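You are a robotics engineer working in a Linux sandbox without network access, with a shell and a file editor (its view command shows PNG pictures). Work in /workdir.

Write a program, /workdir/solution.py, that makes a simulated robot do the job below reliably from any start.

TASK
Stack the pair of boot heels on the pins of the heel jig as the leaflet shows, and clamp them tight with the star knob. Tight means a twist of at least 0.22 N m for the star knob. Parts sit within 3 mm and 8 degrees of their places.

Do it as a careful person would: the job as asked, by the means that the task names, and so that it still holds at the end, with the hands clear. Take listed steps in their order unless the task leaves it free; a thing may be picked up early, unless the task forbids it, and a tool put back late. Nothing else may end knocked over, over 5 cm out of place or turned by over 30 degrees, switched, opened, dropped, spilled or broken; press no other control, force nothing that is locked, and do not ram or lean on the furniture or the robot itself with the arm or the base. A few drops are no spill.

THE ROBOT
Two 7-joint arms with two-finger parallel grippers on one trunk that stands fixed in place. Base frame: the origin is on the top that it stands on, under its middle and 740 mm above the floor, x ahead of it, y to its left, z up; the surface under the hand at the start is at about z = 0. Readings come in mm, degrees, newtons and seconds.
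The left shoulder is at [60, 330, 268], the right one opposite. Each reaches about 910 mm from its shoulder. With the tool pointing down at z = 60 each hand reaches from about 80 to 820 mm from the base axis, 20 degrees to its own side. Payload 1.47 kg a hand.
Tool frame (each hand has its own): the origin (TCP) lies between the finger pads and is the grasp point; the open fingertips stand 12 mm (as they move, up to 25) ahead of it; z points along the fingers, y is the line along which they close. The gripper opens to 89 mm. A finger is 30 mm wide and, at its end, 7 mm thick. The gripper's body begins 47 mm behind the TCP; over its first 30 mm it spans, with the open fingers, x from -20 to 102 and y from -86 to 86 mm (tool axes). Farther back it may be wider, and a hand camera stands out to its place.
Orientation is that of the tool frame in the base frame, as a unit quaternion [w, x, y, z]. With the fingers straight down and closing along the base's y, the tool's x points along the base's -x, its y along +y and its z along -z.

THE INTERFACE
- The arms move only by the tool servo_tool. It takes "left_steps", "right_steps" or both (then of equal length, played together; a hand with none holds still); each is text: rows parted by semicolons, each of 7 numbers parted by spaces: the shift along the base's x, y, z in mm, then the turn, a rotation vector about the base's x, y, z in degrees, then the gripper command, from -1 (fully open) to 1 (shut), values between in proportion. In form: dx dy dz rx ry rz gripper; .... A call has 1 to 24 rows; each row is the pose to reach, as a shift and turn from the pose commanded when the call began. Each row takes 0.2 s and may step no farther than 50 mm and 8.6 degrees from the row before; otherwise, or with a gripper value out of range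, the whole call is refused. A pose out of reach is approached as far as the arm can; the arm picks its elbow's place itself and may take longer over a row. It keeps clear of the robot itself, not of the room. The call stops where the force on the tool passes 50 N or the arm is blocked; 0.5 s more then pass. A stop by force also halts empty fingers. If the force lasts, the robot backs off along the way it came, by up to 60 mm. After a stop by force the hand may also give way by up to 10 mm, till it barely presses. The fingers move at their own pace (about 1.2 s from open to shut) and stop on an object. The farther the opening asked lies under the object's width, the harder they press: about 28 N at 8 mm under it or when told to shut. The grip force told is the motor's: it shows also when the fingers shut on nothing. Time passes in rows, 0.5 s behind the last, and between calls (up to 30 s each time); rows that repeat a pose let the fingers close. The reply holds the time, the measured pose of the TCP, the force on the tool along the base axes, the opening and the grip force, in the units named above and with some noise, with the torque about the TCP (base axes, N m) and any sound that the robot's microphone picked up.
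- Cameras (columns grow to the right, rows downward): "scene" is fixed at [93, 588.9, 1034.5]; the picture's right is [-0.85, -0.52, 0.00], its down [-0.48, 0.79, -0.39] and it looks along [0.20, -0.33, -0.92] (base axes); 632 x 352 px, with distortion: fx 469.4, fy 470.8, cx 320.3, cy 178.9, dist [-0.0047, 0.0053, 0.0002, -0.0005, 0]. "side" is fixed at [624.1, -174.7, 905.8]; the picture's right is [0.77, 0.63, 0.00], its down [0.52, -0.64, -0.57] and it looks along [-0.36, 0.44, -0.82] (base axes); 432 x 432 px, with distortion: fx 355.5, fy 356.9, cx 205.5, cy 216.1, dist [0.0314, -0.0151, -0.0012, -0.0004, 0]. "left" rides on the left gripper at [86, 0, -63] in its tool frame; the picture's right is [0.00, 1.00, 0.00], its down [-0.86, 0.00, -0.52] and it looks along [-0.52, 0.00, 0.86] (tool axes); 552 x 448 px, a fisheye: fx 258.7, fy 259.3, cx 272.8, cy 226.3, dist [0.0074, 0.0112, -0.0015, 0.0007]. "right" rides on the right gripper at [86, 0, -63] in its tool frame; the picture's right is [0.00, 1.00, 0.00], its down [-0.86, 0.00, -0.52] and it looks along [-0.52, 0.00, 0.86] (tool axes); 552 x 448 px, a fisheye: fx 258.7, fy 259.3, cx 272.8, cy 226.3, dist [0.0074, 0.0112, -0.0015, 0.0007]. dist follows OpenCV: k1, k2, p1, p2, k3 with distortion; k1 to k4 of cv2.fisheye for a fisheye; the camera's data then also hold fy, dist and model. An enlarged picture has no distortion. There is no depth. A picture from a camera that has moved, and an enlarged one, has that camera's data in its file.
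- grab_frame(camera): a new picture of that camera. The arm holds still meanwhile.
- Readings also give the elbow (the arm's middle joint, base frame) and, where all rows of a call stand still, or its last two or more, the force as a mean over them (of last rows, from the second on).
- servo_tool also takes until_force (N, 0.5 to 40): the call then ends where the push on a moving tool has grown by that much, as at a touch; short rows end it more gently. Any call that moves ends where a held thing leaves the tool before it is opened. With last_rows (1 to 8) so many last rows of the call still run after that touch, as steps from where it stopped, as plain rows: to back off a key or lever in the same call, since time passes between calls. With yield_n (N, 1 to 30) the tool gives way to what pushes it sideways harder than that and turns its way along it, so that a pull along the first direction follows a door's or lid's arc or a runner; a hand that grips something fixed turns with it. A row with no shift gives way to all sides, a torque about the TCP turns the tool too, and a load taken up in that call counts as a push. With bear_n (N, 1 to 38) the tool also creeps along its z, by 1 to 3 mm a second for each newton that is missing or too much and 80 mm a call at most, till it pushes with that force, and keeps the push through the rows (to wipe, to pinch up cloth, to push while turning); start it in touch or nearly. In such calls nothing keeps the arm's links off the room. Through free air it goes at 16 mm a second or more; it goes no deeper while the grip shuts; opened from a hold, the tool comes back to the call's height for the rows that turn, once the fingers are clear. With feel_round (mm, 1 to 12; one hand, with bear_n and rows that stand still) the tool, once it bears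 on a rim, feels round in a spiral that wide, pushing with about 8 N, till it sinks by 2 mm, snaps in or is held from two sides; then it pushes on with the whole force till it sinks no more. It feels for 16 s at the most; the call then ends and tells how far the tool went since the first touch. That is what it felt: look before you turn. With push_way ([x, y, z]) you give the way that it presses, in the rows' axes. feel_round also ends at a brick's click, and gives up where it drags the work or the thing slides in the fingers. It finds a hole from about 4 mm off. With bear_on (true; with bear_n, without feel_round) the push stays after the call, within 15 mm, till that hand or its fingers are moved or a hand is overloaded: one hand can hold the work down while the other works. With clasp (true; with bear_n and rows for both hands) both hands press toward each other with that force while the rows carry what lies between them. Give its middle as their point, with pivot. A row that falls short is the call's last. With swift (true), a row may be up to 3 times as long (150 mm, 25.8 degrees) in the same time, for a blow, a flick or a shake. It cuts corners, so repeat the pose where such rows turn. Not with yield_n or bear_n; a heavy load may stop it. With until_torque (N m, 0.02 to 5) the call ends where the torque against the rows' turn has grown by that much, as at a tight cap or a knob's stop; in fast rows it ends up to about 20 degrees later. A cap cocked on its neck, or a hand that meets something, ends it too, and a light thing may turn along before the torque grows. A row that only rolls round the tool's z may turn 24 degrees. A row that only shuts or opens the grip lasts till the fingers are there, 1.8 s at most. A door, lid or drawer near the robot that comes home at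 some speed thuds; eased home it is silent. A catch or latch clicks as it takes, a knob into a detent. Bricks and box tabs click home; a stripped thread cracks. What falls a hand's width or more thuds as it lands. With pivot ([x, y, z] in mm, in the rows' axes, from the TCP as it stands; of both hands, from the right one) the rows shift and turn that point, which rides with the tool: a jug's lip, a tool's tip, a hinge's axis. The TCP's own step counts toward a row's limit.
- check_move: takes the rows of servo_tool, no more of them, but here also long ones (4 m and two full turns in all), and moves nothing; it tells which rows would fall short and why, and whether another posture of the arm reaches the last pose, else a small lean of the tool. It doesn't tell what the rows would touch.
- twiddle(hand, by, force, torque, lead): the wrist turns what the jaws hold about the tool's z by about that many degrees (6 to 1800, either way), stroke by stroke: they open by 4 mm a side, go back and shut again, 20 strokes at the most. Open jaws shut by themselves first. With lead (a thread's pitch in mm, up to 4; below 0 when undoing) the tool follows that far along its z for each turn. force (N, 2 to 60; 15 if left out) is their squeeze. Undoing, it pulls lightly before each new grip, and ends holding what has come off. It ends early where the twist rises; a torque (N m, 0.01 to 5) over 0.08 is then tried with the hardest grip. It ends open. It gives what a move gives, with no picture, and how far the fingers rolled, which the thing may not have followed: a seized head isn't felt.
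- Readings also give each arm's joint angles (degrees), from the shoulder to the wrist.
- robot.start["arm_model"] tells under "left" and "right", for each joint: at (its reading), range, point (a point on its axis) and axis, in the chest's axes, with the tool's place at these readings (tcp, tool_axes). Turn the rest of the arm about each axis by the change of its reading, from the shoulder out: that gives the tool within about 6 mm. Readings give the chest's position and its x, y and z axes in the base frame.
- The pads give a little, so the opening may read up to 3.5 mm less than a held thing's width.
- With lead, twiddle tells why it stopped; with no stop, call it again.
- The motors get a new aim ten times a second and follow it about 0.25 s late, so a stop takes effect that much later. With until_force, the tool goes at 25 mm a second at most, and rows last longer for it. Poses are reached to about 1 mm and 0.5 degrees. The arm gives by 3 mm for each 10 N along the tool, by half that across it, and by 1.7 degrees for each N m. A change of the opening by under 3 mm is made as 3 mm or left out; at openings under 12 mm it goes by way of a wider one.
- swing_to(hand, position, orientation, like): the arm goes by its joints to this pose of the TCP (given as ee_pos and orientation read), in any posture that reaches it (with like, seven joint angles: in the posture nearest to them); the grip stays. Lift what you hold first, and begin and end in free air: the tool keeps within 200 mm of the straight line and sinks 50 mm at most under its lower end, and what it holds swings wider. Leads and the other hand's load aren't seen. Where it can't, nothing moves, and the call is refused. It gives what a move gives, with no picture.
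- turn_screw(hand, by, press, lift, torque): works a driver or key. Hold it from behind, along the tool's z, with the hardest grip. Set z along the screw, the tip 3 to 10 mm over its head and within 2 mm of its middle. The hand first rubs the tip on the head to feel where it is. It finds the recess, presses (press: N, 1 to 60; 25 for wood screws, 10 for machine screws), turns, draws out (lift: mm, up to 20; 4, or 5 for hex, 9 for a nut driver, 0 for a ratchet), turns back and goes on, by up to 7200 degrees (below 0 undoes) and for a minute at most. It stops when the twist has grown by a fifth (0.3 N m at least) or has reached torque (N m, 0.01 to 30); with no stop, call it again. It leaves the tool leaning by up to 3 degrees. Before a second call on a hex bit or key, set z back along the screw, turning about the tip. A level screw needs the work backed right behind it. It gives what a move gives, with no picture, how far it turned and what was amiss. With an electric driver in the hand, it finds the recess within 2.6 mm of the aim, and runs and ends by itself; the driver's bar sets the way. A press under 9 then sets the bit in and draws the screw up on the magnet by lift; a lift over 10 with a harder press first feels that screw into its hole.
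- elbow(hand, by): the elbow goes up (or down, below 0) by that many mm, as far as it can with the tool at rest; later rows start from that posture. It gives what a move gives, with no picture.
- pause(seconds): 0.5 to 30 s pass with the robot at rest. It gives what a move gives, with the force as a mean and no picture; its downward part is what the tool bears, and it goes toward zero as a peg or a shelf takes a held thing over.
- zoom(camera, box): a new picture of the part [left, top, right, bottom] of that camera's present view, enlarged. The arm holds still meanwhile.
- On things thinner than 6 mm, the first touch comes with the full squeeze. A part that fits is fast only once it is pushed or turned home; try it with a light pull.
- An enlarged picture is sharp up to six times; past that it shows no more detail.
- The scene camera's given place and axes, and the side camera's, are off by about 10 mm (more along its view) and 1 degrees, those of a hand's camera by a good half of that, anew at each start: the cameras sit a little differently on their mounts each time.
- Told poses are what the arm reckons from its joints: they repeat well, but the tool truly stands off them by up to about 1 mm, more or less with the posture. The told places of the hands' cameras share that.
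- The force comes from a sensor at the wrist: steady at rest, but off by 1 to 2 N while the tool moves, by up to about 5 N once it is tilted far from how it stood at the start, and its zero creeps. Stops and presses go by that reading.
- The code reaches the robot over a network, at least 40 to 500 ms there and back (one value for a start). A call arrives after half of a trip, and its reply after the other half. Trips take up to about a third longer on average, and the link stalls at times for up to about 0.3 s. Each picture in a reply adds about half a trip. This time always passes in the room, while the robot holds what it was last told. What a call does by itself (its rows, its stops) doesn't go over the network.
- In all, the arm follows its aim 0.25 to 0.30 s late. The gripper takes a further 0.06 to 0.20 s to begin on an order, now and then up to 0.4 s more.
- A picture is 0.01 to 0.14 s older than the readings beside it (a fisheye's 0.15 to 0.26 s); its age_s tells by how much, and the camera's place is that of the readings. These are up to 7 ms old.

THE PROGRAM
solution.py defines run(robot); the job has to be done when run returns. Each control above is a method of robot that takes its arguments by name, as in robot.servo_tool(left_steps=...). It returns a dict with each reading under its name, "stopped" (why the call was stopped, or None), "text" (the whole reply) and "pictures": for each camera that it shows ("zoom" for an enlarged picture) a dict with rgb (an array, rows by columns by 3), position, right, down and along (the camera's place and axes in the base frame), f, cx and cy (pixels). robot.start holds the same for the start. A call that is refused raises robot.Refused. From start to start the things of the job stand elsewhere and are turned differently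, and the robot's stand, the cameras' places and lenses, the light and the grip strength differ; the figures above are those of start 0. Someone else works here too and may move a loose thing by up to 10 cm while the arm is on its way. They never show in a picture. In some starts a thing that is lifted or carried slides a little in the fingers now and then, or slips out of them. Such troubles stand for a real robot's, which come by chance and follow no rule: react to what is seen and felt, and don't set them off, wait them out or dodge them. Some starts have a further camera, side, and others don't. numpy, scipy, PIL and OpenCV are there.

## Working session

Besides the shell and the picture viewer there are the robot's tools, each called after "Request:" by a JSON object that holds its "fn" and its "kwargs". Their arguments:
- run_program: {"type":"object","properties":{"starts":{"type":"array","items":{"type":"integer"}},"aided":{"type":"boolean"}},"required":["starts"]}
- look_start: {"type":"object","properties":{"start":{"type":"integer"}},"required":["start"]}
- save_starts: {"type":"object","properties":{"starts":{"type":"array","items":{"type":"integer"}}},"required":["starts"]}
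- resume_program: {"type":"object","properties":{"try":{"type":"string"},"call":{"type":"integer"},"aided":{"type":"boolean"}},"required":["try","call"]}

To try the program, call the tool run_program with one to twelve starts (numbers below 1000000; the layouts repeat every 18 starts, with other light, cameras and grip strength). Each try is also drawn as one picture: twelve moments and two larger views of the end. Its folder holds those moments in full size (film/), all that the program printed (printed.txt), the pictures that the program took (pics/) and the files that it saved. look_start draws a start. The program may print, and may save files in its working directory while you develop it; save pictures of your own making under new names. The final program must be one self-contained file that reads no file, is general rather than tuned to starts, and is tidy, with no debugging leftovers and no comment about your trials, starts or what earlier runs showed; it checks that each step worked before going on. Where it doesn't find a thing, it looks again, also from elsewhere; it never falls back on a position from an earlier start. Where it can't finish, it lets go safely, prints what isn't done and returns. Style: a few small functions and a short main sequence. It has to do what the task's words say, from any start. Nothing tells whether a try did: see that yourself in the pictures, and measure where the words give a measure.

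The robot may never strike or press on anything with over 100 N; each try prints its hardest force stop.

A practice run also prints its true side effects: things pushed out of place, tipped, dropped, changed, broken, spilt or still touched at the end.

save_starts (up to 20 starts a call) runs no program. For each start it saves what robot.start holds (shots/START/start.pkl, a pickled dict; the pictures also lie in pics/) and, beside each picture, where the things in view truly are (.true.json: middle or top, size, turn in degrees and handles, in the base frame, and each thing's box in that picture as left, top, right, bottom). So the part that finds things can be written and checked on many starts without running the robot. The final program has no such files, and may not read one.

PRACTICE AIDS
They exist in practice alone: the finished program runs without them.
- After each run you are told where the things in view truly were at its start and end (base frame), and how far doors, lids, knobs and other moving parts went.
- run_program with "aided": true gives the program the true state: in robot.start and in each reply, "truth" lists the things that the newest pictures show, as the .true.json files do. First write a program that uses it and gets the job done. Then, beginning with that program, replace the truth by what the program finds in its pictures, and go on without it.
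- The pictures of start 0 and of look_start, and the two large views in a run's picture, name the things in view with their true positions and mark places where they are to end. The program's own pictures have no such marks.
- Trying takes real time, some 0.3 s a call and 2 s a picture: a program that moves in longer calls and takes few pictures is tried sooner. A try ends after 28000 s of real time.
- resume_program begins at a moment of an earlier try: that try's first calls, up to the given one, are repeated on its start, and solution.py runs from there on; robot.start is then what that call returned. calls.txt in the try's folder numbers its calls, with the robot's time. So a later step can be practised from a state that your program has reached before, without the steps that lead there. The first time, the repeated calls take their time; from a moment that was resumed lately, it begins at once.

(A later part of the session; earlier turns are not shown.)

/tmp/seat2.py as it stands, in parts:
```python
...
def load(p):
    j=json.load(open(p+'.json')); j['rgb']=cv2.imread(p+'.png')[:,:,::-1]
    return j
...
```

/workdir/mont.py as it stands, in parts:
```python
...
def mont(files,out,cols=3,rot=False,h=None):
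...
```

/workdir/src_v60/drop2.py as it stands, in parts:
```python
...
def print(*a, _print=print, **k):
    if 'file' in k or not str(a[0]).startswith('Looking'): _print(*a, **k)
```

View /workdir/m7.png

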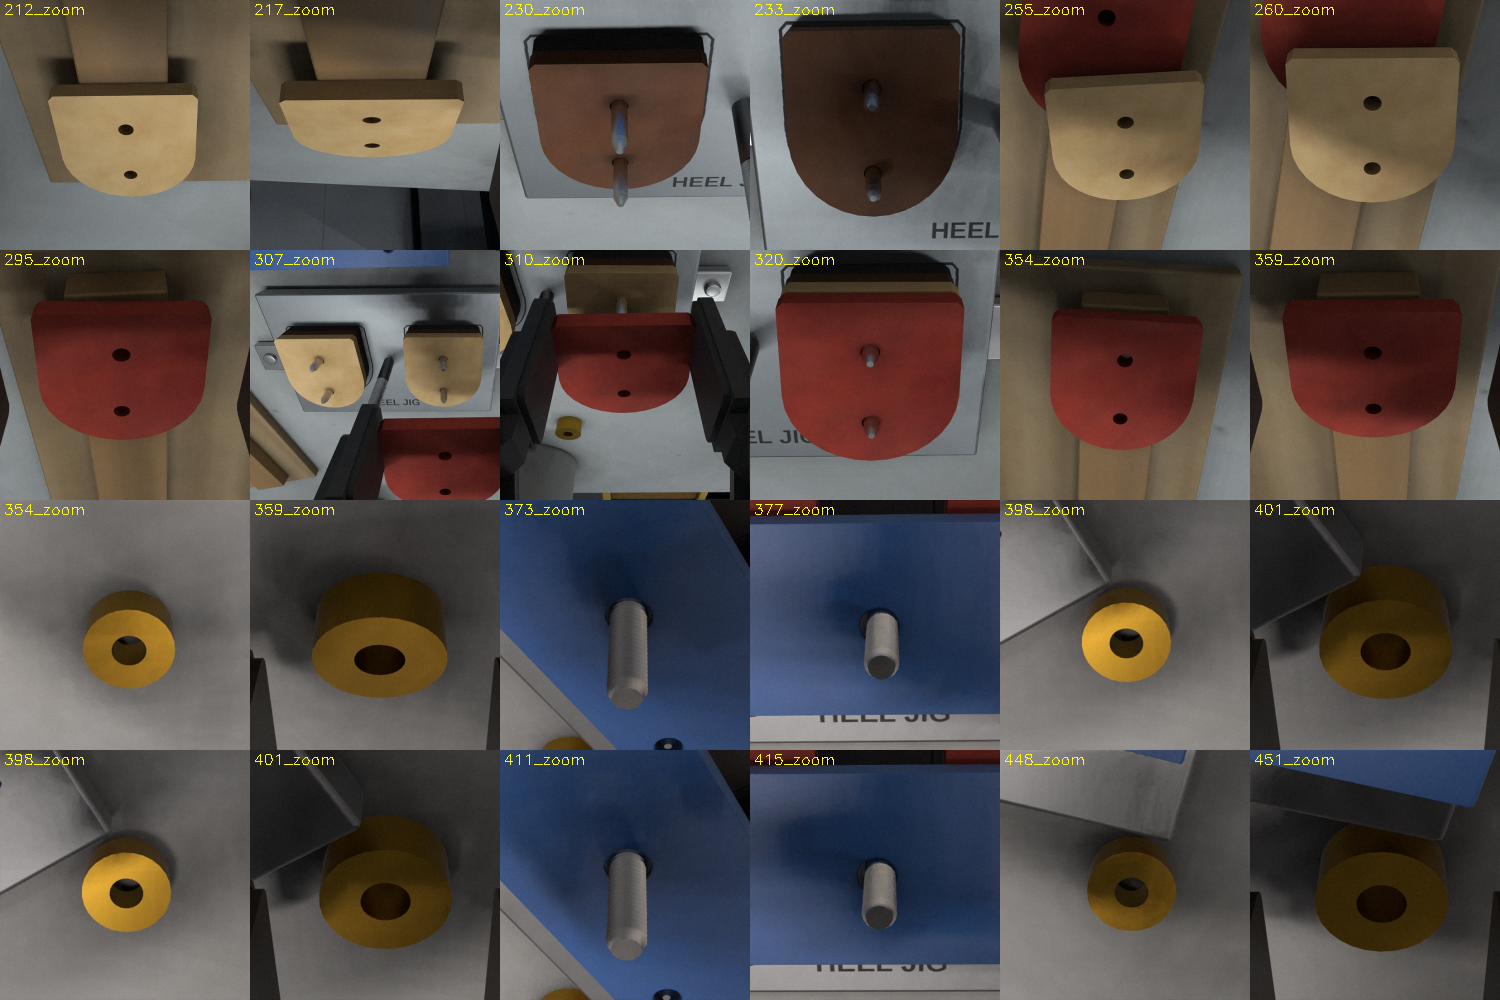

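Request:
{"fn": "run_program", "kwargs": {"starts": [159,160,161,163,165,167,168,169,173,174,175]}}

```text
start 159: the program ran to its end; ended at 861 s after 412 calls; force stops 0; side effects: none; picture: runs/065_start159/film.png
truly, at the start (base frame, mm): rubber top piece middle [324.0, 294.0, 25.0], turned -104.0 degrees; rubber top piece middle [291.0, -278.0, 25.0], turned -94.0 degrees; dark leather lift middle [216.0, 221.0, 24.0], turned -98.0 degrees; dark leather lift middle [303.0, -187.0, 24.0], turned -97.0 degrees; pale leather lift middle [234.0, 311.0, 24.0], turned -101.0 degrees; pale leather lift middle [382.0, -290.0, 24.0], turned -97.0 degrees; fibre seat lift middle [306.0, 204.0, 24.0], turned -101.0 degrees; fibre seat lift middle [393.0, -199.0, 24.0], turned -100.0 degrees; press plate middle [446.0, -39.0, 18.0], turned -110.0 degrees; brass spacer middle [420.0, 191.0, 5.0], turned 64.0 degrees; star knob middle [209.0, 46.0, 14.0], turned -140.0 degrees; heel leaflet middle [618.0, 14.0, 133.0], turned -87.0 degrees; wooden block middle [446.0, -39.0, 7.0], turned -110.0 degrees; lift board middle [270.0, 258.0, 11.0], turned -101.0 degrees; lift board middle [342.0, -239.0, 11.0], turned -97.0 degrees
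truly, at the end (base frame, mm): rubber top piece middle [319.0, 33.0, 16.0], turned -90.0 degrees; rubber top piece middle [319.0, -53.0, 15.0], turned -90.0 degrees; dark leather lift middle [319.0, 33.0, 22.0], turned -90.0 degrees; dark leather lift middle [319.0, -53.0, 22.0], turned -90.0 degrees; pale leather lift middle [318.0, 33.0, 28.0], turned -88.0 degrees; pale leather lift middle [318.0, -53.0, 28.0], turned -90.0 degrees; fibre seat lift middle [318.0, 33.0, 34.0], turned -90.0 degrees; fibre seat lift middle [318.0, -53.0, 34.0], turned -90.0 degrees; press plate middle [318.0, -11.0, 41.0], turned -90.0 degrees; brass spacer middle [318.0, -10.0, 50.0], turned 68.0 degrees; star knob middle [318.0, -10.0, 68.0], turned 82.0 degrees
Both heels are stacked and clamped tight.

start 160: the program ran to its end; ended at 1493 s after 912 calls; force stops 0; side effects: none; picture: runs/065_start160/film.png
truly, at the start (base frame, mm): rubber top piece middle [313.0, 256.0, 25.0], turned -122.0 degrees; rubber top piece middle [249.0, -304.0, 25.0], turned -77.0 degrees; dark leather lift middle [188.0, 220.0, 24.0], turned -116.0 degrees; dark leather lift middle [233.0, -214.0, 24.0], turned -80.0 degrees; pale leather lift middle [232.0, 301.0, 24.0], turned -119.0 degrees; pale leather lift middle [339.0, -289.0, 24.0], turned -80.0 degrees; fibre seat lift middle [268.0, 176.0, 24.0], turned -119.0 degrees; fibre seat lift middle [323.0, -198.0, 24.0], turned -83.0 degrees; press plate middle [442.0, 108.0, 18.0], turned -96.0 degrees; brass spacer middle [242.0, -103.0, 5.0], turned 71.0 degrees; star knob middle [438.0, -132.0, 14.0], turned 14.0 degrees; heel leaflet middle [618.0, -29.0, 133.0], turned -93.0 degrees; lift board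 middle [250.0, 238.0, 11.0], turned -119.0 degrees
truly, at the end (base frame, mm): rubber top piece middle [319.0, 33.0, 16.0], turned -90.0 degrees; rubber top piece middle [319.0, -53.0, 16.0], turned -90.0 degrees; dark leather lift middle [239.0, 249.0, 12.0], turned -129.0 degrees; dark leather lift middle [319.0, -53.0, 22.0], turned -89.0 degrees; pale leather lift middle [254.0, 291.0, 24.0], turned -106.0 degrees; pale leather lift middle [339.0, -289.0, 24.0], turned -80.0 degrees; fibre seat lift middle [273.0, 176.0, 24.0], turned -119.0 degrees; fibre seat lift middle [323.0, -198.0, 24.0], turned -83.0 degrees; press plate middle [442.0, 108.0, 18.0], turned -96.0 degrees; brass spacer middle [242.0, -103.0, 5.0], turned 71.0 degrees; star knob middle [438.0, -132.0, 14.0], turned 14.0 degrees
Looking again: the right arm stopped: stopped in row 4 (right hand): the held thing left the tool; the commanded pose is now the measured one.
Looking again: something is in the way beside the dark leather lift.
Looking again: something is in the way beside the dark leather lift.
Looking again: something is in the way beside the dark leather lift.
Looking again: something is in the way beside the dark leather lift.
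Looking again: something is in the way above the dark leather lift.
Looking again: the dark leather lift is not where it was seen.
Looking again: something is in the way beside the dark leather lift.
Looking again: the dark leather lift is not where it was seen.
Looking again: something is in the way beside the dark leather lift.
Looking again: something is in the way above the dark leather lift.
Looking again: something is in the way beside the dark leather lift.
Looking again: something is in the way beside the dark leather lift.
Looking again: the dark leather lift is not where it was seen.
Looking again: something is in the way beside the dark leather lift.
Looking again: something is in the way above the dark leather lift.
Stopped: the dark leather lift could not be put in its place. Still to do: put on the dark leather lift, put on the pale leather lift, put on the pale leather lift, put on the fibre seat lift, put on the fibre seat lift, put on the press plate, put on the brass spacer, put on the star knob, tighten the star knob.

start 161: the program ran to its end; ended at 745 s after 390 calls; force stops 0; side effects: none; picture: runs/065_start161/film.png
truly, at the start (base frame, mm): rubber top piece middle [290.0, 264.0, 25.0], turned -82.0 degrees; rubber top piece middle [262.0, -305.0, 25.0], turned -78.0 degrees; dark leather lift middle [216.0, 156.0, 24.0], turned -76.0 degrees; dark leather lift middle [248.0, -214.0, 24.0], turned -81.0 degrees; pale leather lift middle [199.0, 246.0, 24.0], turned -79.0 degrees; pale leather lift middle [353.0, -291.0, 24.0], turned -81.0 degrees; fibre seat lift middle [306.0, 173.0, 24.0], turned -79.0 degrees; fibre seat lift middle [339.0, -200.0, 24.0], turned -84.0 degrees; press plate middle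 [438.0, 4.0, 18.0], turned -110.0 degrees; brass spacer middle [140.0, -84.0, 5.0], turned 8.0 degrees; star knob middle [465.0, -134.0, 14.0], turned 45.0 degrees; lift board middle [252.0, 210.0, 11.0], turned -79.0 degrees; heel leaflet middle [626.0, -28.0, 133.0], turned -91.0 degrees; lift board middle [300.0, -252.0, 11.0], turned -81.0 degrees
truly, at the end (base frame, mm): rubber top piece middle [319.0, 33.0, 16.0], turned -90.0 degrees; rubber top piece middle [319.0, -53.0, 15.0], turned -90.0 degrees; dark leather lift middle [319.0, 33.0, 22.0], turned -90.0 degrees; dark leather lift middle [319.0, -53.0, 22.0], turned -90.0 degrees; pale leather lift middle [318.0, 33.0, 28.0], turned -90.0 degrees; pale leather lift middle [318.0, -53.0, 28.0], turned -90.0 degrees; fibre seat lift middle [318.0, 33.0, 34.0], turned -90.0 degrees; fibre seat lift middle [318.0, -53.0, 34.0], turned -90.0 degrees; press plate middle [318.0, -11.0, 41.0], turned -91.0 degrees; brass spacer middle [318.0, -11.0, 50.0], turned 57.0 degrees; star knob middle [318.0, -10.0, 68.0], turned -137.0 degrees
Both heels are stacked and clamped tight.

start 163: the program ran to its end; ended at 847 s after 413 calls; force stops 0; side effects: none; picture: runs/065_start163/film.png
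truly, at the start (base frame, mm): rubber top piece middle [272.0, 580.0, 25.0], turned -105.0 degrees; rubber top piece middle [251.0, 19.0, 25.0], turned -79.0 degrees; dark leather lift middle [162.0, 509.0, 24.0], turned -99.0 degrees; dark leather lift middle [238.0, 110.0, 24.0], turned -82.0 degrees; pale leather lift middle [181.0, 599.0, 24.0], turned -102.0 degrees; pale leather lift middle [342.0, 32.0, 24.0], turned -82.0 degrees; fibre seat lift middle [252.0, 490.0, 24.0], turned -102.0 degrees; fibre seat lift middle [328.0, 123.0, 24.0], turned -85.0 degrees; press plate middle [394.0, 430.0, 18.0], turned -69.0 degrees; brass spacer middle [224.0, 394.0, 5.0], turned 86.0 degrees; star knob middle [547.0, 51.0, 14.0], turned 177.0 degrees; die spring middle [421.0, -102.0, 31.0], turned 90.0 degrees; lift board middle [289.0, 71.0, 11.0], turned -82.0 degrees; hook punch middle [315.0, -102.0, 31.0], turned 90.0 degrees; nylon collar middle [365.0, -102.0, 14.0], turned 90.0 degrees; eyelet punch middle [315.0, -146.0, 31.0], turned 90.0 degrees
truly, at the end (base frame, mm): rubber top piece middle [319.0, 333.0, 16.0], turned -90.0 degrees; rubber top piece middle [319.0, 247.0, 15.0], turned -90.0 degrees; dark leather lift middle [318.0, 333.0, 22.0], turned -90.0 degrees; dark leather lift middle [319.0, 247.0, 22.0], turned -90.0 degrees; pale leather lift middle [318.0, 333.0, 28.0], turned -90.0 degrees; pale leather lift middle [318.0, 247.0, 28.0], turned -89.0 degrees; fibre seat lift middle [318.0, 333.0, 34.0], turned -90.0 degrees; fibre seat lift middle [318.0, 247.0, 34.0], turned -89.0 degrees; press plate middle [318.0, 290.0, 41.0], turned -90.0 degrees; brass spacer middle [317.0, 290.0, 50.0], turned 72.0 degrees; star knob middle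 [318.0, 290.0, 68.0], turned -8.0 degrees
Both heels are stacked and clamped tight.

start 165: the program ran to its end; ended at 748 s after 401 calls; force stops 0; side effects: none; picture: runs/065_start165/film.png
truly, at the start (base frame, mm): rubber top piece middle [340.0, 322.0, 25.0], turned -71.0 degrees; rubber top piece middle [196.0, -300.0, 25.0], turned -89.0 degrees; dark leather lift middle [289.0, 203.0, 24.0], turned -65.0 degrees; dark leather lift middle [200.0, -208.0, 24.0], turned -92.0 degrees; pale leather lift middle [254.0, 288.0, 24.0], turned -68.0 degrees; pale leather lift middle [288.0, -304.0, 24.0], turned -92.0 degrees; fibre seat lift middle [374.0, 236.0, 24.0], turned -68.0 degrees; fibre seat lift middle [291.0, -212.0, 24.0], turned -95.0 degrees; press plate middle [421.0, 41.0, 18.0], turned -86.0 degrees; brass spacer middle [434.0, -108.0, 5.0], turned 105.0 degrees; star knob middle [386.0, -171.0, 14.0], turned 179.0 degrees; heel leaflet middle [581.0, 39.0, 133.0], turned -88.0 degrees; wooden block middle [421.0, 41.0, 7.0], turned -86.0 degrees; lift board middle [314.0, 262.0, 11.0], turned -68.0 degrees
truly, at the end (base frame, mm): rubber top piece middle [319.0, 33.0, 16.0], turned -90.0 degrees; rubber top piece middle [319.0, -53.0, 15.0], turned -90.0 degrees; dark leather lift middle [319.0, 33.0, 22.0], turned -90.0 degrees; dark leather lift middle [319.0, -53.0, 22.0], turned -90.0 degrees; pale leather lift middle [318.0, 33.0, 28.0], turned -90.0 degrees; pale leather lift middle [318.0, -53.0, 28.0], turned -92.0 degrees; fibre seat lift middle [318.0, 33.0, 34.0], turned -90.0 degrees; fibre seat lift middle [318.0, -53.0, 34.0], turned -90.0 degrees; press plate middle [318.0, -11.0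, 41.0], turned -90.0 degrees; brass spacer middle [318.0, -11.0, 50.0], turned -15.0 degrees; star knob middle [318.0, -10.0, 68.0], turned 114.0 degrees
Both heels are stacked and clamped tight.

start 167: the program ran to its end; ended at 736 s after 411 calls; force stops 0; side effects: none; picture: runs/065_start167/film.png
truly, at the start (base frame, mm): rubber top piece middle [303.0, 349.0, 25.0], turned -90.0 degrees; rubber top piece middle [173.0, -207.0, 25.0], turned -82.0 degrees; dark leather lift middle [217.0, 252.0, 24.0], turned -84.0 degrees; dark leather lift middle [164.0, -116.0, 24.0], turned -85.0 degrees; pale leather lift middle [211.0, 344.0, 24.0], turned -87.0 degrees; pale leather lift middle [264.0, -200.0, 24.0], turned -85.0 degrees; fibre seat lift middle [308.0, 258.0, 24.0], turned -87.0 degrees; fibre seat lift middle [256.0, -108.0, 24.0], turned -88.0 degrees; press plate middle [427.0, 119.0, 18.0], turned -112.0 degrees; brass spacer middle [507.0, -156.0, 5.0], turned -145.0 degrees; star knob middle [357.0, -56.0, 14.0], turned 123.0 degrees; heel leaflet middle [619.0, 105.0, 133.0], turned -91.0 degrees; wooden block middle [427.0, 119.0, 7.0], turned -112.0 degrees; lift board middle [260.0, 301.0, 11.0], turned -87.0 degrees; die spring middle [421.0, -302.0, 31.0], turned 90.0 degrees; lift board middle [214.0, -158.0, 11.0], turned -85.0 degrees
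truly, at the end (base frame, mm): rubber top piece middle [319.0, 133.0, 16.0], turned -90.0 degrees; rubber top piece middle [319.0, 47.0, 15.0], turned -90.0 degrees; dark leather lift middle [319.0, 133.0, 22.0], turned -90.0 degrees; dark leather lift middle [319.0, 47.0, 22.0], turned -90.0 degrees; pale leather lift middle [319.0, 133.0, 28.0], turned -90.0 degrees; pale leather lift middle [319.0, 47.0, 28.0], turned -90.0 degrees; fibre seat lift middle [318.0, 133.0, 34.0], turned -90.0 degrees; fibre seat lift middle [318.0, 47.0, 34.0], turned -90.0 degrees; press plate middle [317.0, 90.0, 41.0], turned -90.0 degrees; brass spacer middle [317.0, 89.0, 50.0], turned 97.0 degrees; star knob middle [318.0, 90.0, 68.0], turned 114.0 degrees
Both heels are stacked and clamped tight.

start 168: the program ran to its end; ended at 655 s after 391 calls; force stops 0; side effects: none; picture: runs/065_start168/film.png
truly, at the start (base frame, mm): rubber top piece middle [241.0, 232.0, 25.0], turned -89.0 degrees; rubber top piece middle [191.0, -315.0, 25.0], turned -102.0 degrees; dark leather lift middle [156.0, 134.0, 24.0], turned -83.0 degrees; dark leather lift middle [214.0, -226.0, 24.0], turned -105.0 degrees; pale leather lift middle [149.0, 226.0, 24.0], turned -86.0 degrees; pale leather lift middle [280.0, -338.0, 24.0], turned -105.0 degrees; fibre seat lift middle [247.0, 141.0, 24.0], turned -86.0 degrees; fibre seat lift middle [303.0, -249.0, 24.0], turned -108.0 degrees; press plate middle [370.0, 2.0, 18.0], turned -64.0 degrees; brass spacer middle [418.0, -119.0, 5.0], turned -42.0 degrees; star knob middle [407.0, -199.0, 14.0], turned 15.0 degrees; heel leaflet middle [569.0, -97.0, 133.0], turned -91.0 degrees; wooden block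 middle [370.0, 2.0, 7.0], turned -64.0 degrees; lift board middle [198.0, 183.0, 11.0], turned -86.0 degrees; lift board middle [247.0, -282.0, 11.0], turned -105.0 degrees
truly, at the end (base frame, mm): rubber top piece middle [269.0, -17.0, 16.0], turned -90.0 degrees; rubber top piece middle [269.0, -103.0, 15.0], turned -90.0 degrees; dark leather lift middle [269.0, -17.0, 22.0], turned -90.0 degrees; dark leather lift middle [269.0, -103.0, 22.0], turned -89.0 degrees; pale leather lift middle [268.0, -17.0, 28.0], turned -90.0 degrees; pale leather lift middle [268.0, -103.0, 28.0], turned -91.0 degrees; fibre seat lift middle [268.0, -17.0, 34.0], turned -90.0 degrees; fibre seat lift middle [268.0, -103.0, 34.0], turned -91.0 degrees; press plate middle [268.0, -61.0, 41.0], turned -89.0 degrees; brass spacer middle [268.0, -61.0, 50.0], turned -150.0 degrees; star knob middle [268.0, -60.0, 68.0], turned -133.0 degrees
Both heels are stacked and clamped tight.

start 169: the program ran to its end; ended at 852 s after 406 calls; force stops 0; side effects: none; picture: runs/065_start169/film.png
truly, at the start (base frame, mm): rubber top piece middle [274.0, 412.0, 25.0], turned -80.0 degrees; rubber top piece middle [351.0, -188.0, 25.0], turned -63.0 degrees; dark leather lift middle [205.0, 301.0, 24.0], turned -74.0 degrees; dark leather lift middle [313.0, -104.0, 24.0], turned -66.0 degrees; pale leather lift middle [184.0, 390.0, 24.0], turned -77.0 degrees; pale leather lift middle [434.0, -150.0, 24.0], turned -66.0 degrees; fibre seat lift middle [294.0, 322.0, 24.0], turned -77.0 degrees; fibre seat lift middle [396.0, -66.0, 24.0], turned -69.0 degrees; press plate middle [430.0, 147.0, 18.0], turned -81.0 degrees; brass spacer middle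 [187.0, -22.0, 5.0], turned 9.0 degrees; star knob middle [443.0, 311.0, 14.0], turned -156.0 degrees; heel leaflet middle [616.0, 104.0, 133.0], turned -92.0 degrees; wooden block middle [430.0, 147.0, 7.0], turned -81.0 degrees; lift board middle [373.0, -127.0, 11.0], turned -66.0 degrees; lift board middle [239.0, 356.0, 11.0], turned -77.0 degrees
truly, at the end (base frame, mm): rubber top piece middle [319.0, 133.0, 16.0], turned -90.0 degrees; rubber top piece middle [319.0, 47.0, 15.0], turned -90.0 degrees; dark leather lift middle [319.0, 133.0, 22.0], turned -90.0 degrees; dark leather lift middle [319.0, 47.0, 22.0], turned -90.0 degrees; pale leather lift middle [318.0, 133.0, 28.0], turned -89.0 degrees; pale leather lift middle [318.0, 47.0, 28.0], turned -90.0 degrees; fibre seat lift middle [318.0, 133.0, 34.0], turned -89.0 degrees; fibre seat lift middle [318.0, 47.0, 34.0], turned -88.0 degrees; press plate middle [319.0, 91.0, 41.0], turned -90.0 degrees; brass spacer middle [319.0, 90.0, 50.0], turned -15.0 degrees; star knob middle [318.0, 90.0, 68.0], turned -132.0 degrees
Both heels are stacked and clamped tight.

start 173: the program ran to its end; ended at 736 s after 417 calls; force stops 0; side effects: none; picture: runs/065_start173/film.png
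truly, at the start (base frame, mm): rubber top piece middle [460.0, 394.0, 25.0], turned -99.0 degrees; rubber top piece middle [163.0, -102.0, 25.0], turned -116.0 degrees; dark leather lift middle [359.0, 311.0, 24.0], turned -93.0 degrees; dark leather lift middle [208.0, -22.0, 24.0], turned -119.0 degrees; pale leather lift middle [368.0, 403.0, 24.0], turned -96.0 degrees; pale leather lift middle [243.0, -147.0, 24.0], turned -119.0 degrees; fibre seat lift middle [450.0, 302.0, 24.0], turned -96.0 degrees; fibre seat lift middle [288.0, -67.0, 24.0], turned -122.0 degrees; press plate middle [437.0, 154.0, 18.0], turned -96.0 degrees; brass spacer middle [126.0, 201.0, 5.0], turned -66.0 degrees; star knob middle [466.0, -26.0, 14.0], turned -96.0 degrees; heel leaflet middle [632.0, 90.0, 133.0], turned -90.0 degrees; wooden block middle [437.0, 154.0, 7.0], turned -96.0 degrees; lift board middle [225.0, -84.0, 11.0], turned -119.0 degrees; lift board middle [409.0, 353.0, 11.0], turned -96.0 degrees; die spring middle [421.0, -302.0, 31.0], turned 90.0 degrees
truly, at the end (base frame, mm): rubber top piece middle [319.0, 133.0, 16.0], turned -90.0 degrees; rubber top piece middle [319.0, 47.0, 15.0], turned -90.0 degrees; dark leather lift middle [319.0, 133.0, 22.0], turned -90.0 degrees; dark leather lift middle [319.0, 47.0, 22.0], turned -90.0 degrees; pale leather lift middle [318.0, 133.0, 28.0], turned -90.0 degrees; pale leather lift middle [318.0, 47.0, 28.0], turned -90.0 degrees; fibre seat lift middle [318.0, 133.0, 34.0], turned -89.0 degrees; fibre seat lift middle [318.0, 47.0, 34.0], turned -90.0 degrees; press plate middle [318.0, 90.0, 41.0], turned -90.0 degrees; brass spacer middle [317.0, 90.0, 50.0], turned 45.0 degrees; star knob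 middle [318.0, 90.0, 68.0], turned 103.0 degrees
Both heels are stacked and clamped tight.

start 174: the program ran to its end; ended at 768 s after 397 calls; force stops 0; side effects: none; picture: runs/065_start174/film.png
truly, at the start (base frame, mm): rubber top piece middle [367.0, 276.0, 25.0], turned -90.0 degrees; rubber top piece middle [258.0, -274.0, 25.0], turned -92.0 degrees; dark leather lift middle [280.0, 179.0, 24.0], turned -84.0 degrees; dark leather lift middle [265.0, -182.0, 24.0], turned -95.0 degrees; pale leather lift middle [275.0, 270.0, 24.0], turned -87.0 degrees; pale leather lift middle [349.0, -281.0, 24.0], turned -95.0 degrees; fibre seat lift middle [372.0, 184.0, 24.0], turned -87.0 degrees; fibre seat lift middle [357.0, -190.0, 24.0], turned -98.0 degrees; press plate middle [421.0, 26.0, 18.0], turned -86.0 degrees; brass spacer middle [535.0, -247.0, 5.0], turned -167.0 degrees; star knob middle [475.0, -322.0, 14.0], turned -144.0 degrees; heel leaflet middle [596.0, 37.0, 133.0], turned -93.0 degrees; wooden block middle [421.0, 26.0, 7.0], turned -86.0 degrees; lift board middle [323.0, 227.0, 11.0], turned -87.0 degrees; lift board middle [307.0, -232.0, 11.0], turned -95.0 degrees
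truly, at the end (base frame, mm): rubber top piece middle [319.0, 33.0, 16.0], turned -90.0 degrees; rubber top piece middle [319.0, -53.0, 15.0], turned -90.0 degrees; dark leather lift middle [319.0, 33.0, 22.0], turned -89.0 degrees; dark leather lift middle [319.0, -53.0, 22.0], turned -90.0 degrees; pale leather lift middle [318.0, 33.0, 28.0], turned -89.0 degrees; pale leather lift middle [318.0, -53.0, 28.0], turned -90.0 degrees; fibre seat lift middle [318.0, 33.0, 34.0], turned -90.0 degrees; fibre seat lift middle [318.0, -53.0, 34.0], turned -90.0 degrees; press plate middle [318.0, -9.0, 41.0], turned -91.0 degrees; brass spacer middle [317.0, -10.0, 50.0], turned 105.0 degrees; star knob middle [318.0, -10.0, 68.0], turned -28.0 degrees
Both heels are stacked and clamped tight.

start 175: the program ran to its end; ended at 666 s after 403 calls; force stops 0; side effects: none; picture: runs/065_start175/film.png
truly, at the start (base frame, mm): rubber top piece middle [313.0, 333.0, 25.0], turned -91.0 degrees; rubber top piece middle [220.0, -257.0, 25.0], turned -84.0 degrees; dark leather lift middle [224.0, 238.0, 24.0], turned -85.0 degrees; dark leather lift middle [215.0, -166.0, 24.0], turned -87.0 degrees; pale leather lift middle [221.0, 330.0, 24.0], turned -88.0 degrees; pale leather lift middle [312.0, -253.0, 24.0], turned -87.0 degrees; fibre seat lift middle [316.0, 241.0, 24.0], turned -88.0 degrees; fibre seat lift middle [307.0, -161.0, 24.0], turned -90.0 degrees; press plate middle [373.0, 78.0, 18.0], turned -95.0 degrees; brass spacer middle [194.0, -64.0, 5.0], turned 50.0 degrees; star knob middle [384.0, -48.0, 14.0], turned -56.0 degrees; heel leaflet middle [575.0, 8.0, 133.0], turned -87.0 degrees; wooden block middle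 [373.0, 78.0, 7.0], turned -95.0 degrees; lift board middle [268.0, 286.0, 11.0], turned -88.0 degrees; lift board middle [263.0, -209.0, 11.0], turned -87.0 degrees
truly, at the end (base frame, mm): rubber top piece middle [269.0, 83.0, 16.0], turned -90.0 degrees; rubber top piece middle [269.0, -3.0, 15.0], turned -90.0 degrees; dark leather lift middle [269.0, 83.0, 22.0], turned -90.0 degrees; dark leather lift middle [269.0, -3.0, 22.0], turned -90.0 degrees; pale leather lift middle [268.0, 83.0, 28.0], turned -90.0 degrees; pale leather lift middle [268.0, -3.0, 28.0], turned -90.0 degrees; fibre seat lift middle [268.0, 83.0, 34.0], turned -90.0 degrees; fibre seat lift middle [268.0, -3.0, 34.0], turned -90.0 degrees; press plate middle [268.0, 41.0, 41.0], turned -90.0 degrees; brass spacer middle [268.0, 41.0, 50.0], turned 57.0 degrees; star knob middle [268.0, 40.0, 68.0], turned 172.0 degrees
Both heels are stacked and clamped tight.
```

```bash
cd /workdir; cp solution.py final_v65.py; rm -rf src_v65; cp -r src src_v65; P=runs/065_start160/pics; python - <<'E'
import glob, json, mont, numpy as np
fs=[f for f in sorted(glob.glob('runs/065_start160/pics/*_zoom.png')) if int(f.split('/')[-1][:3])>150]
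sel=[]
for f in fs:
    d=json.load(open(f[:-4]+'.json'))
    p=np.array(d['position']); a=np.array(d['along'])
    q=p+a*(10-p[2])/a[2]
    if q[1]>120: sel.append(f); print(f[-12:-9],d['position'],round(np.degrees(np.arctan2(-a[1],-a[0]))),round(np.degrees(np.arccos(-a[2]))-31))
mont.mont(sel[:30],'m8.png',6,False,300)
E
```

```text
154 [305.5, 165.8, 102.0] -26 12
191 [326.8, 170.3, 171.7] -39 6
195 [326.3, 179.5, 172.7] -31 8
200 [329.3, 180.3, 108.2] -31 7
234 [307.7, 330.1, 155.0] 52 21
238 [299.4, 332.4, 160.6] 53 16
243 [301.8, 338.1, 88.4] 53 16
316 [346.7, 156.0, 150.6] -38 26
320 [325.9, 184.4, 181.4] -29 2
324 [327.4, 186.4, 116.9] -29 1
359 [350.6, 156.8, 150.8] -38 26
365 [303.6, 330.8, 161.2] 53 16
369 [305.2, 337.5, 89.4] 53 16
425 [347.2, 160.0, 159.5] -38 17
478 [297.7, 339.7, 159.0] 56 17
483 [312.4, 337.0, 83.1] 50 17
534 [331.8, 188.0, 172.4] -34 6
538 [331.8, 173.9, 101.3] -40 6
599 [309.3, 340.6, 158.3] 52 17
603 [312.4, 337.5, 83.0] 50 17
654 [330.7, 177.7, 172.7] -38 6
658 [332.0, 174.3, 101.3] -40 6
697 [352.8, 153.2, 150.9] -38 26
751 [306.0, 329.2, 158.5] 52 17
755 [312.2, 336.5, 83.4] 51 17
795 [346.2, 159.6, 158.8] -38 17
799 [344.3, 163.7, 85.6] -40 17
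902 [304.2, 335.2, 159.3] 52 17
906 [312.4, 337.2, 83.3] 50 17
964 [346.7, 161.2, 159.4] -38 17
```

View /workdir/m8.png

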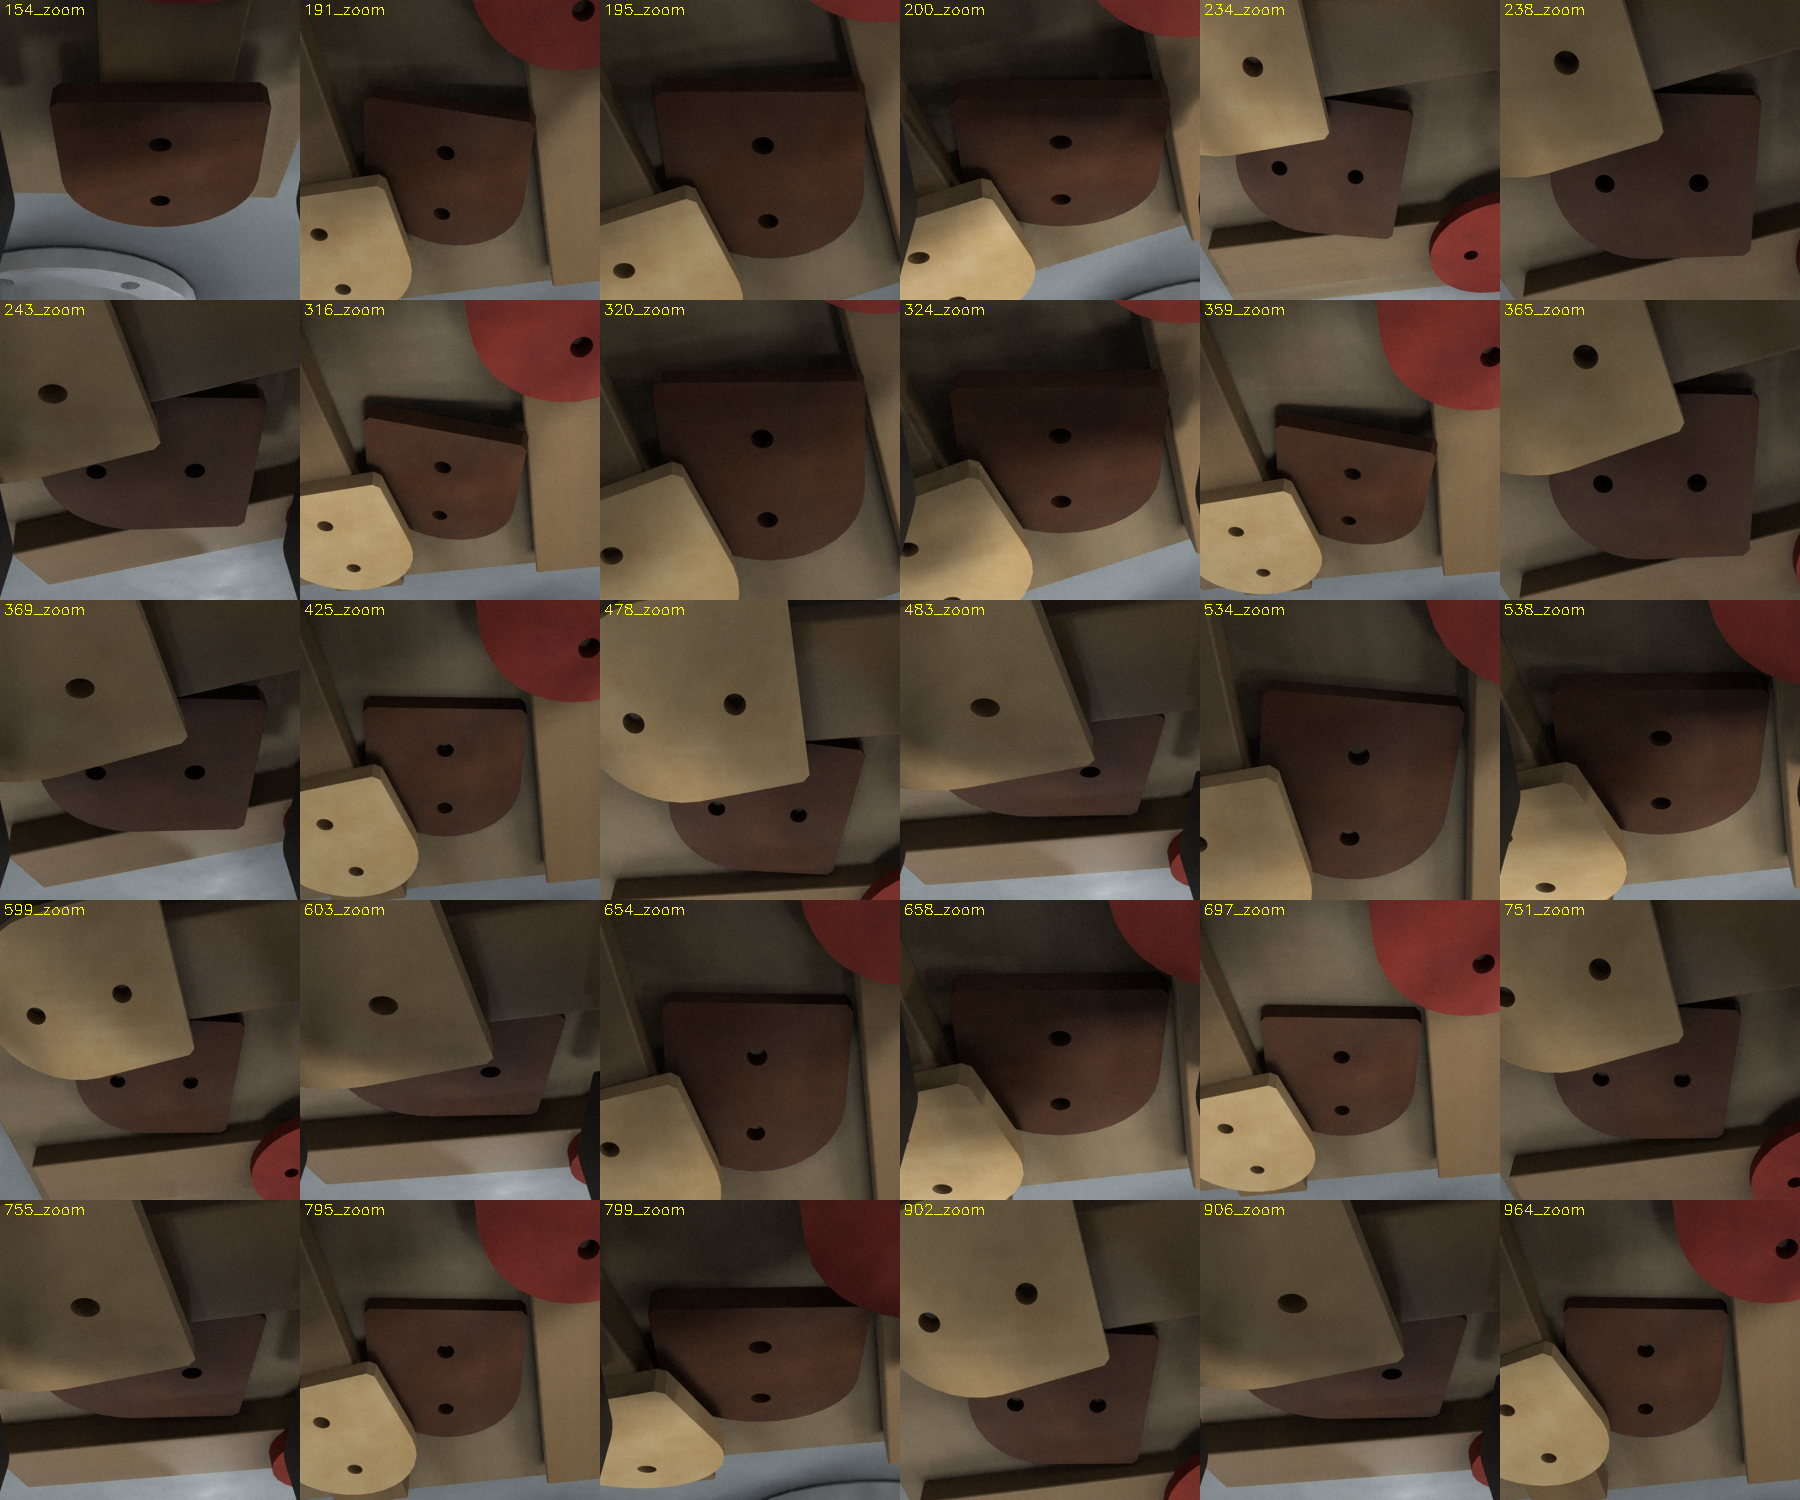

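```bash
cd /workdir; cat src/resume2.py; echo ------; cat src/dbg.py; echo -----; cat resume.txt; sed -n 128,165p runs/065_start160/calls.txt | tr '\n' ';'; cat src/drop2.py | head -60
```

```text
def _resume(robot):
    import re
    run, count = open('/workdir/resume.txt').read().split()[:2]
    start = pickle.load(open('/workdir/shots/0/start.pkl', 'rb'))
    pics = {side: robot.grab_frame(camera=side)['pictures'][side] for side in ('left', 'right')}
    start.update(robot.pause(seconds=0.5)); start['pictures'] = pics
    class R:
        def __getattr__(s, k): return start if k == 'start' else getattr(robot, k)
    bench = Bench(R())
    bench.hands[0].jig = at(*map(float, run.split(',')))
    bench.jig, bench.at_work = bench.hands[0].jig, min(bench.hands, key=lambda h: h.pose[2, 3])
    for h in bench.hands: h.fence = bench.jig[0, 3] + 100
    steps, z = [], JIG_TOP
    for part in LIFTS:
        steps += [(part, at(0, y, z)) for y in HEEL_Y.values()]
        z += part.height
    steps += [(PLATE, at(z=z, yaw=90)), (SPACER, at(z=z + PLATE.height)), (KNOB, at(z=STUD_TOP - LEAD_IN))]
    bench.placed = steps[:int(count)]
    calibrate(bench.hands[0], bench.uppermost(), bench.jig); bench.jig = bench.hands[0].jig
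    return bench, steps[int(count):]
_look0 = look_in_hand
def look_in_hand(hand, part, held):
    r = _look0(hand, part, held); _p('    F', hand.last[hand.side + '_ft_force'], hand.moment); return r
def _run(robot):
    bench, steps = _resume(robot)
    more = int(open('/workdir/resume.txt').read().split()[2])
    for part, seat in steps[:more]:
        plan = stack(bench, part, seat)
    if more >= len(steps): clamp(plan)
------


# ---- debugging hooks
import pickle, traceback, io
np.set_printoptions(precision=2, suppress=True, linewidth=220)
_LOG, _OUT, _T = [], open('dbg.txt', 'w'), [0.0, 0]
_E, _M = [0], []
def _p(*a):
    print('%3d %5.0f' % (_T[1], _T[0]), *a, file=_OUT, flush=True)
def _d(a, b):
    d = np.linalg.inv(a) @ b
    return np.r_[d[:3, 3], Rotation.from_matrix(d[:3, :3]).as_rotvec(degrees=True)]
def _wrap(name, after):
    f = globals()[name]
    def g(*a, **k):
        try:
            r = f(*a, **k)
        except Trouble as t:
            _p('  !!', name, t); raise
        after(r, *a, **k); return r
    globals()[name] = g
def _fit(r, view, pieces, pose, doubt, **k):
    im = np.ascontiguousarray(view.lens['rgb'][:, :, ::-1]); pts = visible_edges(view, pieces, r.pose)[0]
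    for q in view.pixels(carry(r.pose, pts)): cv2.circle(im, (int(q[0] * 4), int(q[1] * 4)), 3, (0, 255, 0), -1, cv2.LINE_AA, 2)
    cv2.putText(im, '%d %s %.2f' % (_T[1], pieces[0][0].name[:6], r.score), (4, 30), 0, 1, (0, 255, 255), 2)
    if _LOG and _LOG[-1][0] == _T[1] and _LOG[-1][8] > r.score: return
    if _LOG and _LOG[-1][0] == _T[1]: _LOG.pop()
    cv2.imwrite('fit_%03d.jpg' % _T[1], im)
    _LOG.append((_T[1], pieces[0][0].name, dict(view.lens, rgb=cv2.imencode('.png', view.lens['rgb'])[1]), view.mount.copy(), view.tool, view.opening, pose, r.pose, r.score))
    _T.append(r.score)
_wrap('fit', _fit)
_wrap('calibrate', lambda r, h, *a: _p('cal', h.side, h.mount, h.jig[:2, 3], round(yaw_of(h.jig), 2)))
_wrap('survey', lambda r, b: _p('survey', list(b.views)))
_wrap('find', lambda r, b, part, *a: _p('FIND', part.name, '%.2f' % r.score, r.pose[:3, 3], round(yaw_of(r.pose))))
_wrap('choose', lambda r, b, part, pose, *a: _p('  plan', r.hand.side, 'cost %.0f' % r.cost, 'w', r.width, 'head', round(yaw_of(pose @ r.hold)), 'tilt', round(lean_of(r.hold)), 'seat', round(yaw_of(r.seat @ r.hold))))
_wrap('examine', lambda r, h, part, pose, reach: _p('  exam %.2f' % _T[-1], r[:3, 3], _d(pose, r), 'lean %.0f' % lean_of(r)))
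_wrap('sight_jig', lambda r, b, h: _p('  jig %.2f' % _T[-1], _d(h.jig, r)))
_wrap('is_seated', lambda r, part, plan: _p('  seated', r, '%.2f' % _T[-1], _d(plan.hand.jig @ plan.seat, _LOG[-1][7])))
_wrap('tighten', lambda r, h: _p('  TWIST', r, np.array(_M[-30:])[::-1][:next(k for k, m in enumerate(_M[::-1]) if m > 50)][::-1]))
_wrap('fetch', lambda *a: 0)
_wrap('turn_up', lambda r, b, *a: _p('  TURNED'))
_wrap('fallen_poses', lambda r, b, part, place: _p('  FALLEN?', place[:3, 3], [('%.2f L%.0f w%.0f' % (s.score, np.degrees(np.arccos(s.pose[2, 2])), np.degrees(np.arctan2(s.pose[1, 2], s.pose[0, 2])))) for s in r[:4]]))
_wrap('thread_on', lambda *a: 0)
_wrap('clamp', lambda *a: _p('DONE'))
_wrap('grasp', lambda r, part, pose, plan: _p('  grasp w', plan.hand.opening))
_wrap('look_in_hand', lambda r, h, part, held: _p('  inhand %.2f' % _T[-1], _d(held, r), 'w', h.opening))
_feel, _read = Hand.feel, Hand.read
def _rd(self, reply):
    self.last = reply; _T[0] = reply['time_s']
    if 'strokes' in reply: _M.append(99)
    _M.append(reply[self.side + '_moment'][2])
    if 'strokes' in reply: _p('    twiddle', reply['fingers rolled'], reply[self.side + '_ee_pos'])
    _E[0] = max(_E[0], reply['left_elbow'][1])
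    if reply['stopped']: _p('    stopped:', reply['stopped'][:150])
    for k in reply:
        if 'sound' in k or 'heard' in k: _p('    ', k, reply[k])
    return _read(self, reply)
def _fl(self, goal, *a, **k):
    r = _feel(self, goal, *a, **k); _p('  feel left', self.pose[:3, 3] - goal[:3, 3], 'F', np.array(self.last[self.side + '_ft_force'])); return r
Hand.read, Hand.feel = _rd, _fl
_run = run
class _Count:
    def __init__(s, r): s._r = r
    def __getattr__(s, n):
        f = getattr(s._r, n)
        if n in ('start', 'Refused'): return f
        def g(**k):
            _T[1] += 1
            try: return f(**k)
            except s._r.Refused as e:
                _p('    refused', n, str(e)[:200]); raise
        return g
def run(robot):
    try:
        _run(_Count(robot))
    except Exception:
        _p(traceback.format_exc()); print(traceback.format_exc()[-300:])
    _p('END max left elbow', _E[0])
    pickle.dump(_LOG, open('fits.pkl', 'wb'))
-----
318.5,90 9 3
128 202.4 s servo_tool;129 204.3 s servo_tool;130 205.6 s servo_tool;131 207.1 s servo_tool;132 208.6 s servo_tool;133 210.9 s pause;134 212.5 s servo_tool;135 214.4 s swing_to;136 215.7 s pause;137 215.9 s zoom;138 217.4 s swing_to;139 218.7 s pause;140 218.9 s zoom;141 221.6 s swing_to;142 224.0 s servo_tool;143 224.3 s grab_frame;144 226.2 s swing_to;145 226.5 s grab_frame;146 231.1 s swing_to;147 231.4 s grab_frame;148 233.5 s swing_to;149 233.8 s grab_frame;150 236.4 s swing_to;151 236.7 s grab_frame;152 238.6 s swing_to;153 238.9 s grab_frame;154 243.8 s swing_to;155 244.1 s grab_frame;156 247.6 s servo_tool;157 247.9 s check_move;158 249.5 s swing_to;159 250.8 s pause;160 251.0 s zoom;161 251.6 s check_move;162 253.2 s servo_tool;163 254.5 s pause;164 254.7 s zoom;165 256.1 s servo_tool;

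_RNG = np.random.default_rng()
_DROPPED = []
_thread = thread_on
def thread_on(bench, hand, part, held, seat):
    key = len(bench.placed)
    if part in LIFTS and key not in _DROPPED:
        _DROPPED.append(key)
        mode = _RNG.choice(['rise', 'rise', 'way'])
        if mode == 'rise':
            hand.go(at(z=_RNG.uniform(40, 80)) @ hand.pose)
        else:
            over = at_height(hand.jig @ seat @ np.linalg.inv(held), CRUISE)
            hand.go(at_height(hand.pose, CRUISE))
            way = hand.route(hand.pose, over, step=15)
            hand.go(way[_RNG.integers(len(way))])
        _p('DROP', part.name, mode, (hand.pose @ held)[:3, 3])
        hand.set_opening(hand.opening + 8)
        raise Trouble('drop')
    return _thread(bench, hand, part, held, seat)
def print(*a, _print=print, **k):
    if 'file' in k or not str(a[0]).startswith('Looking'): _print(*a, **k)
```

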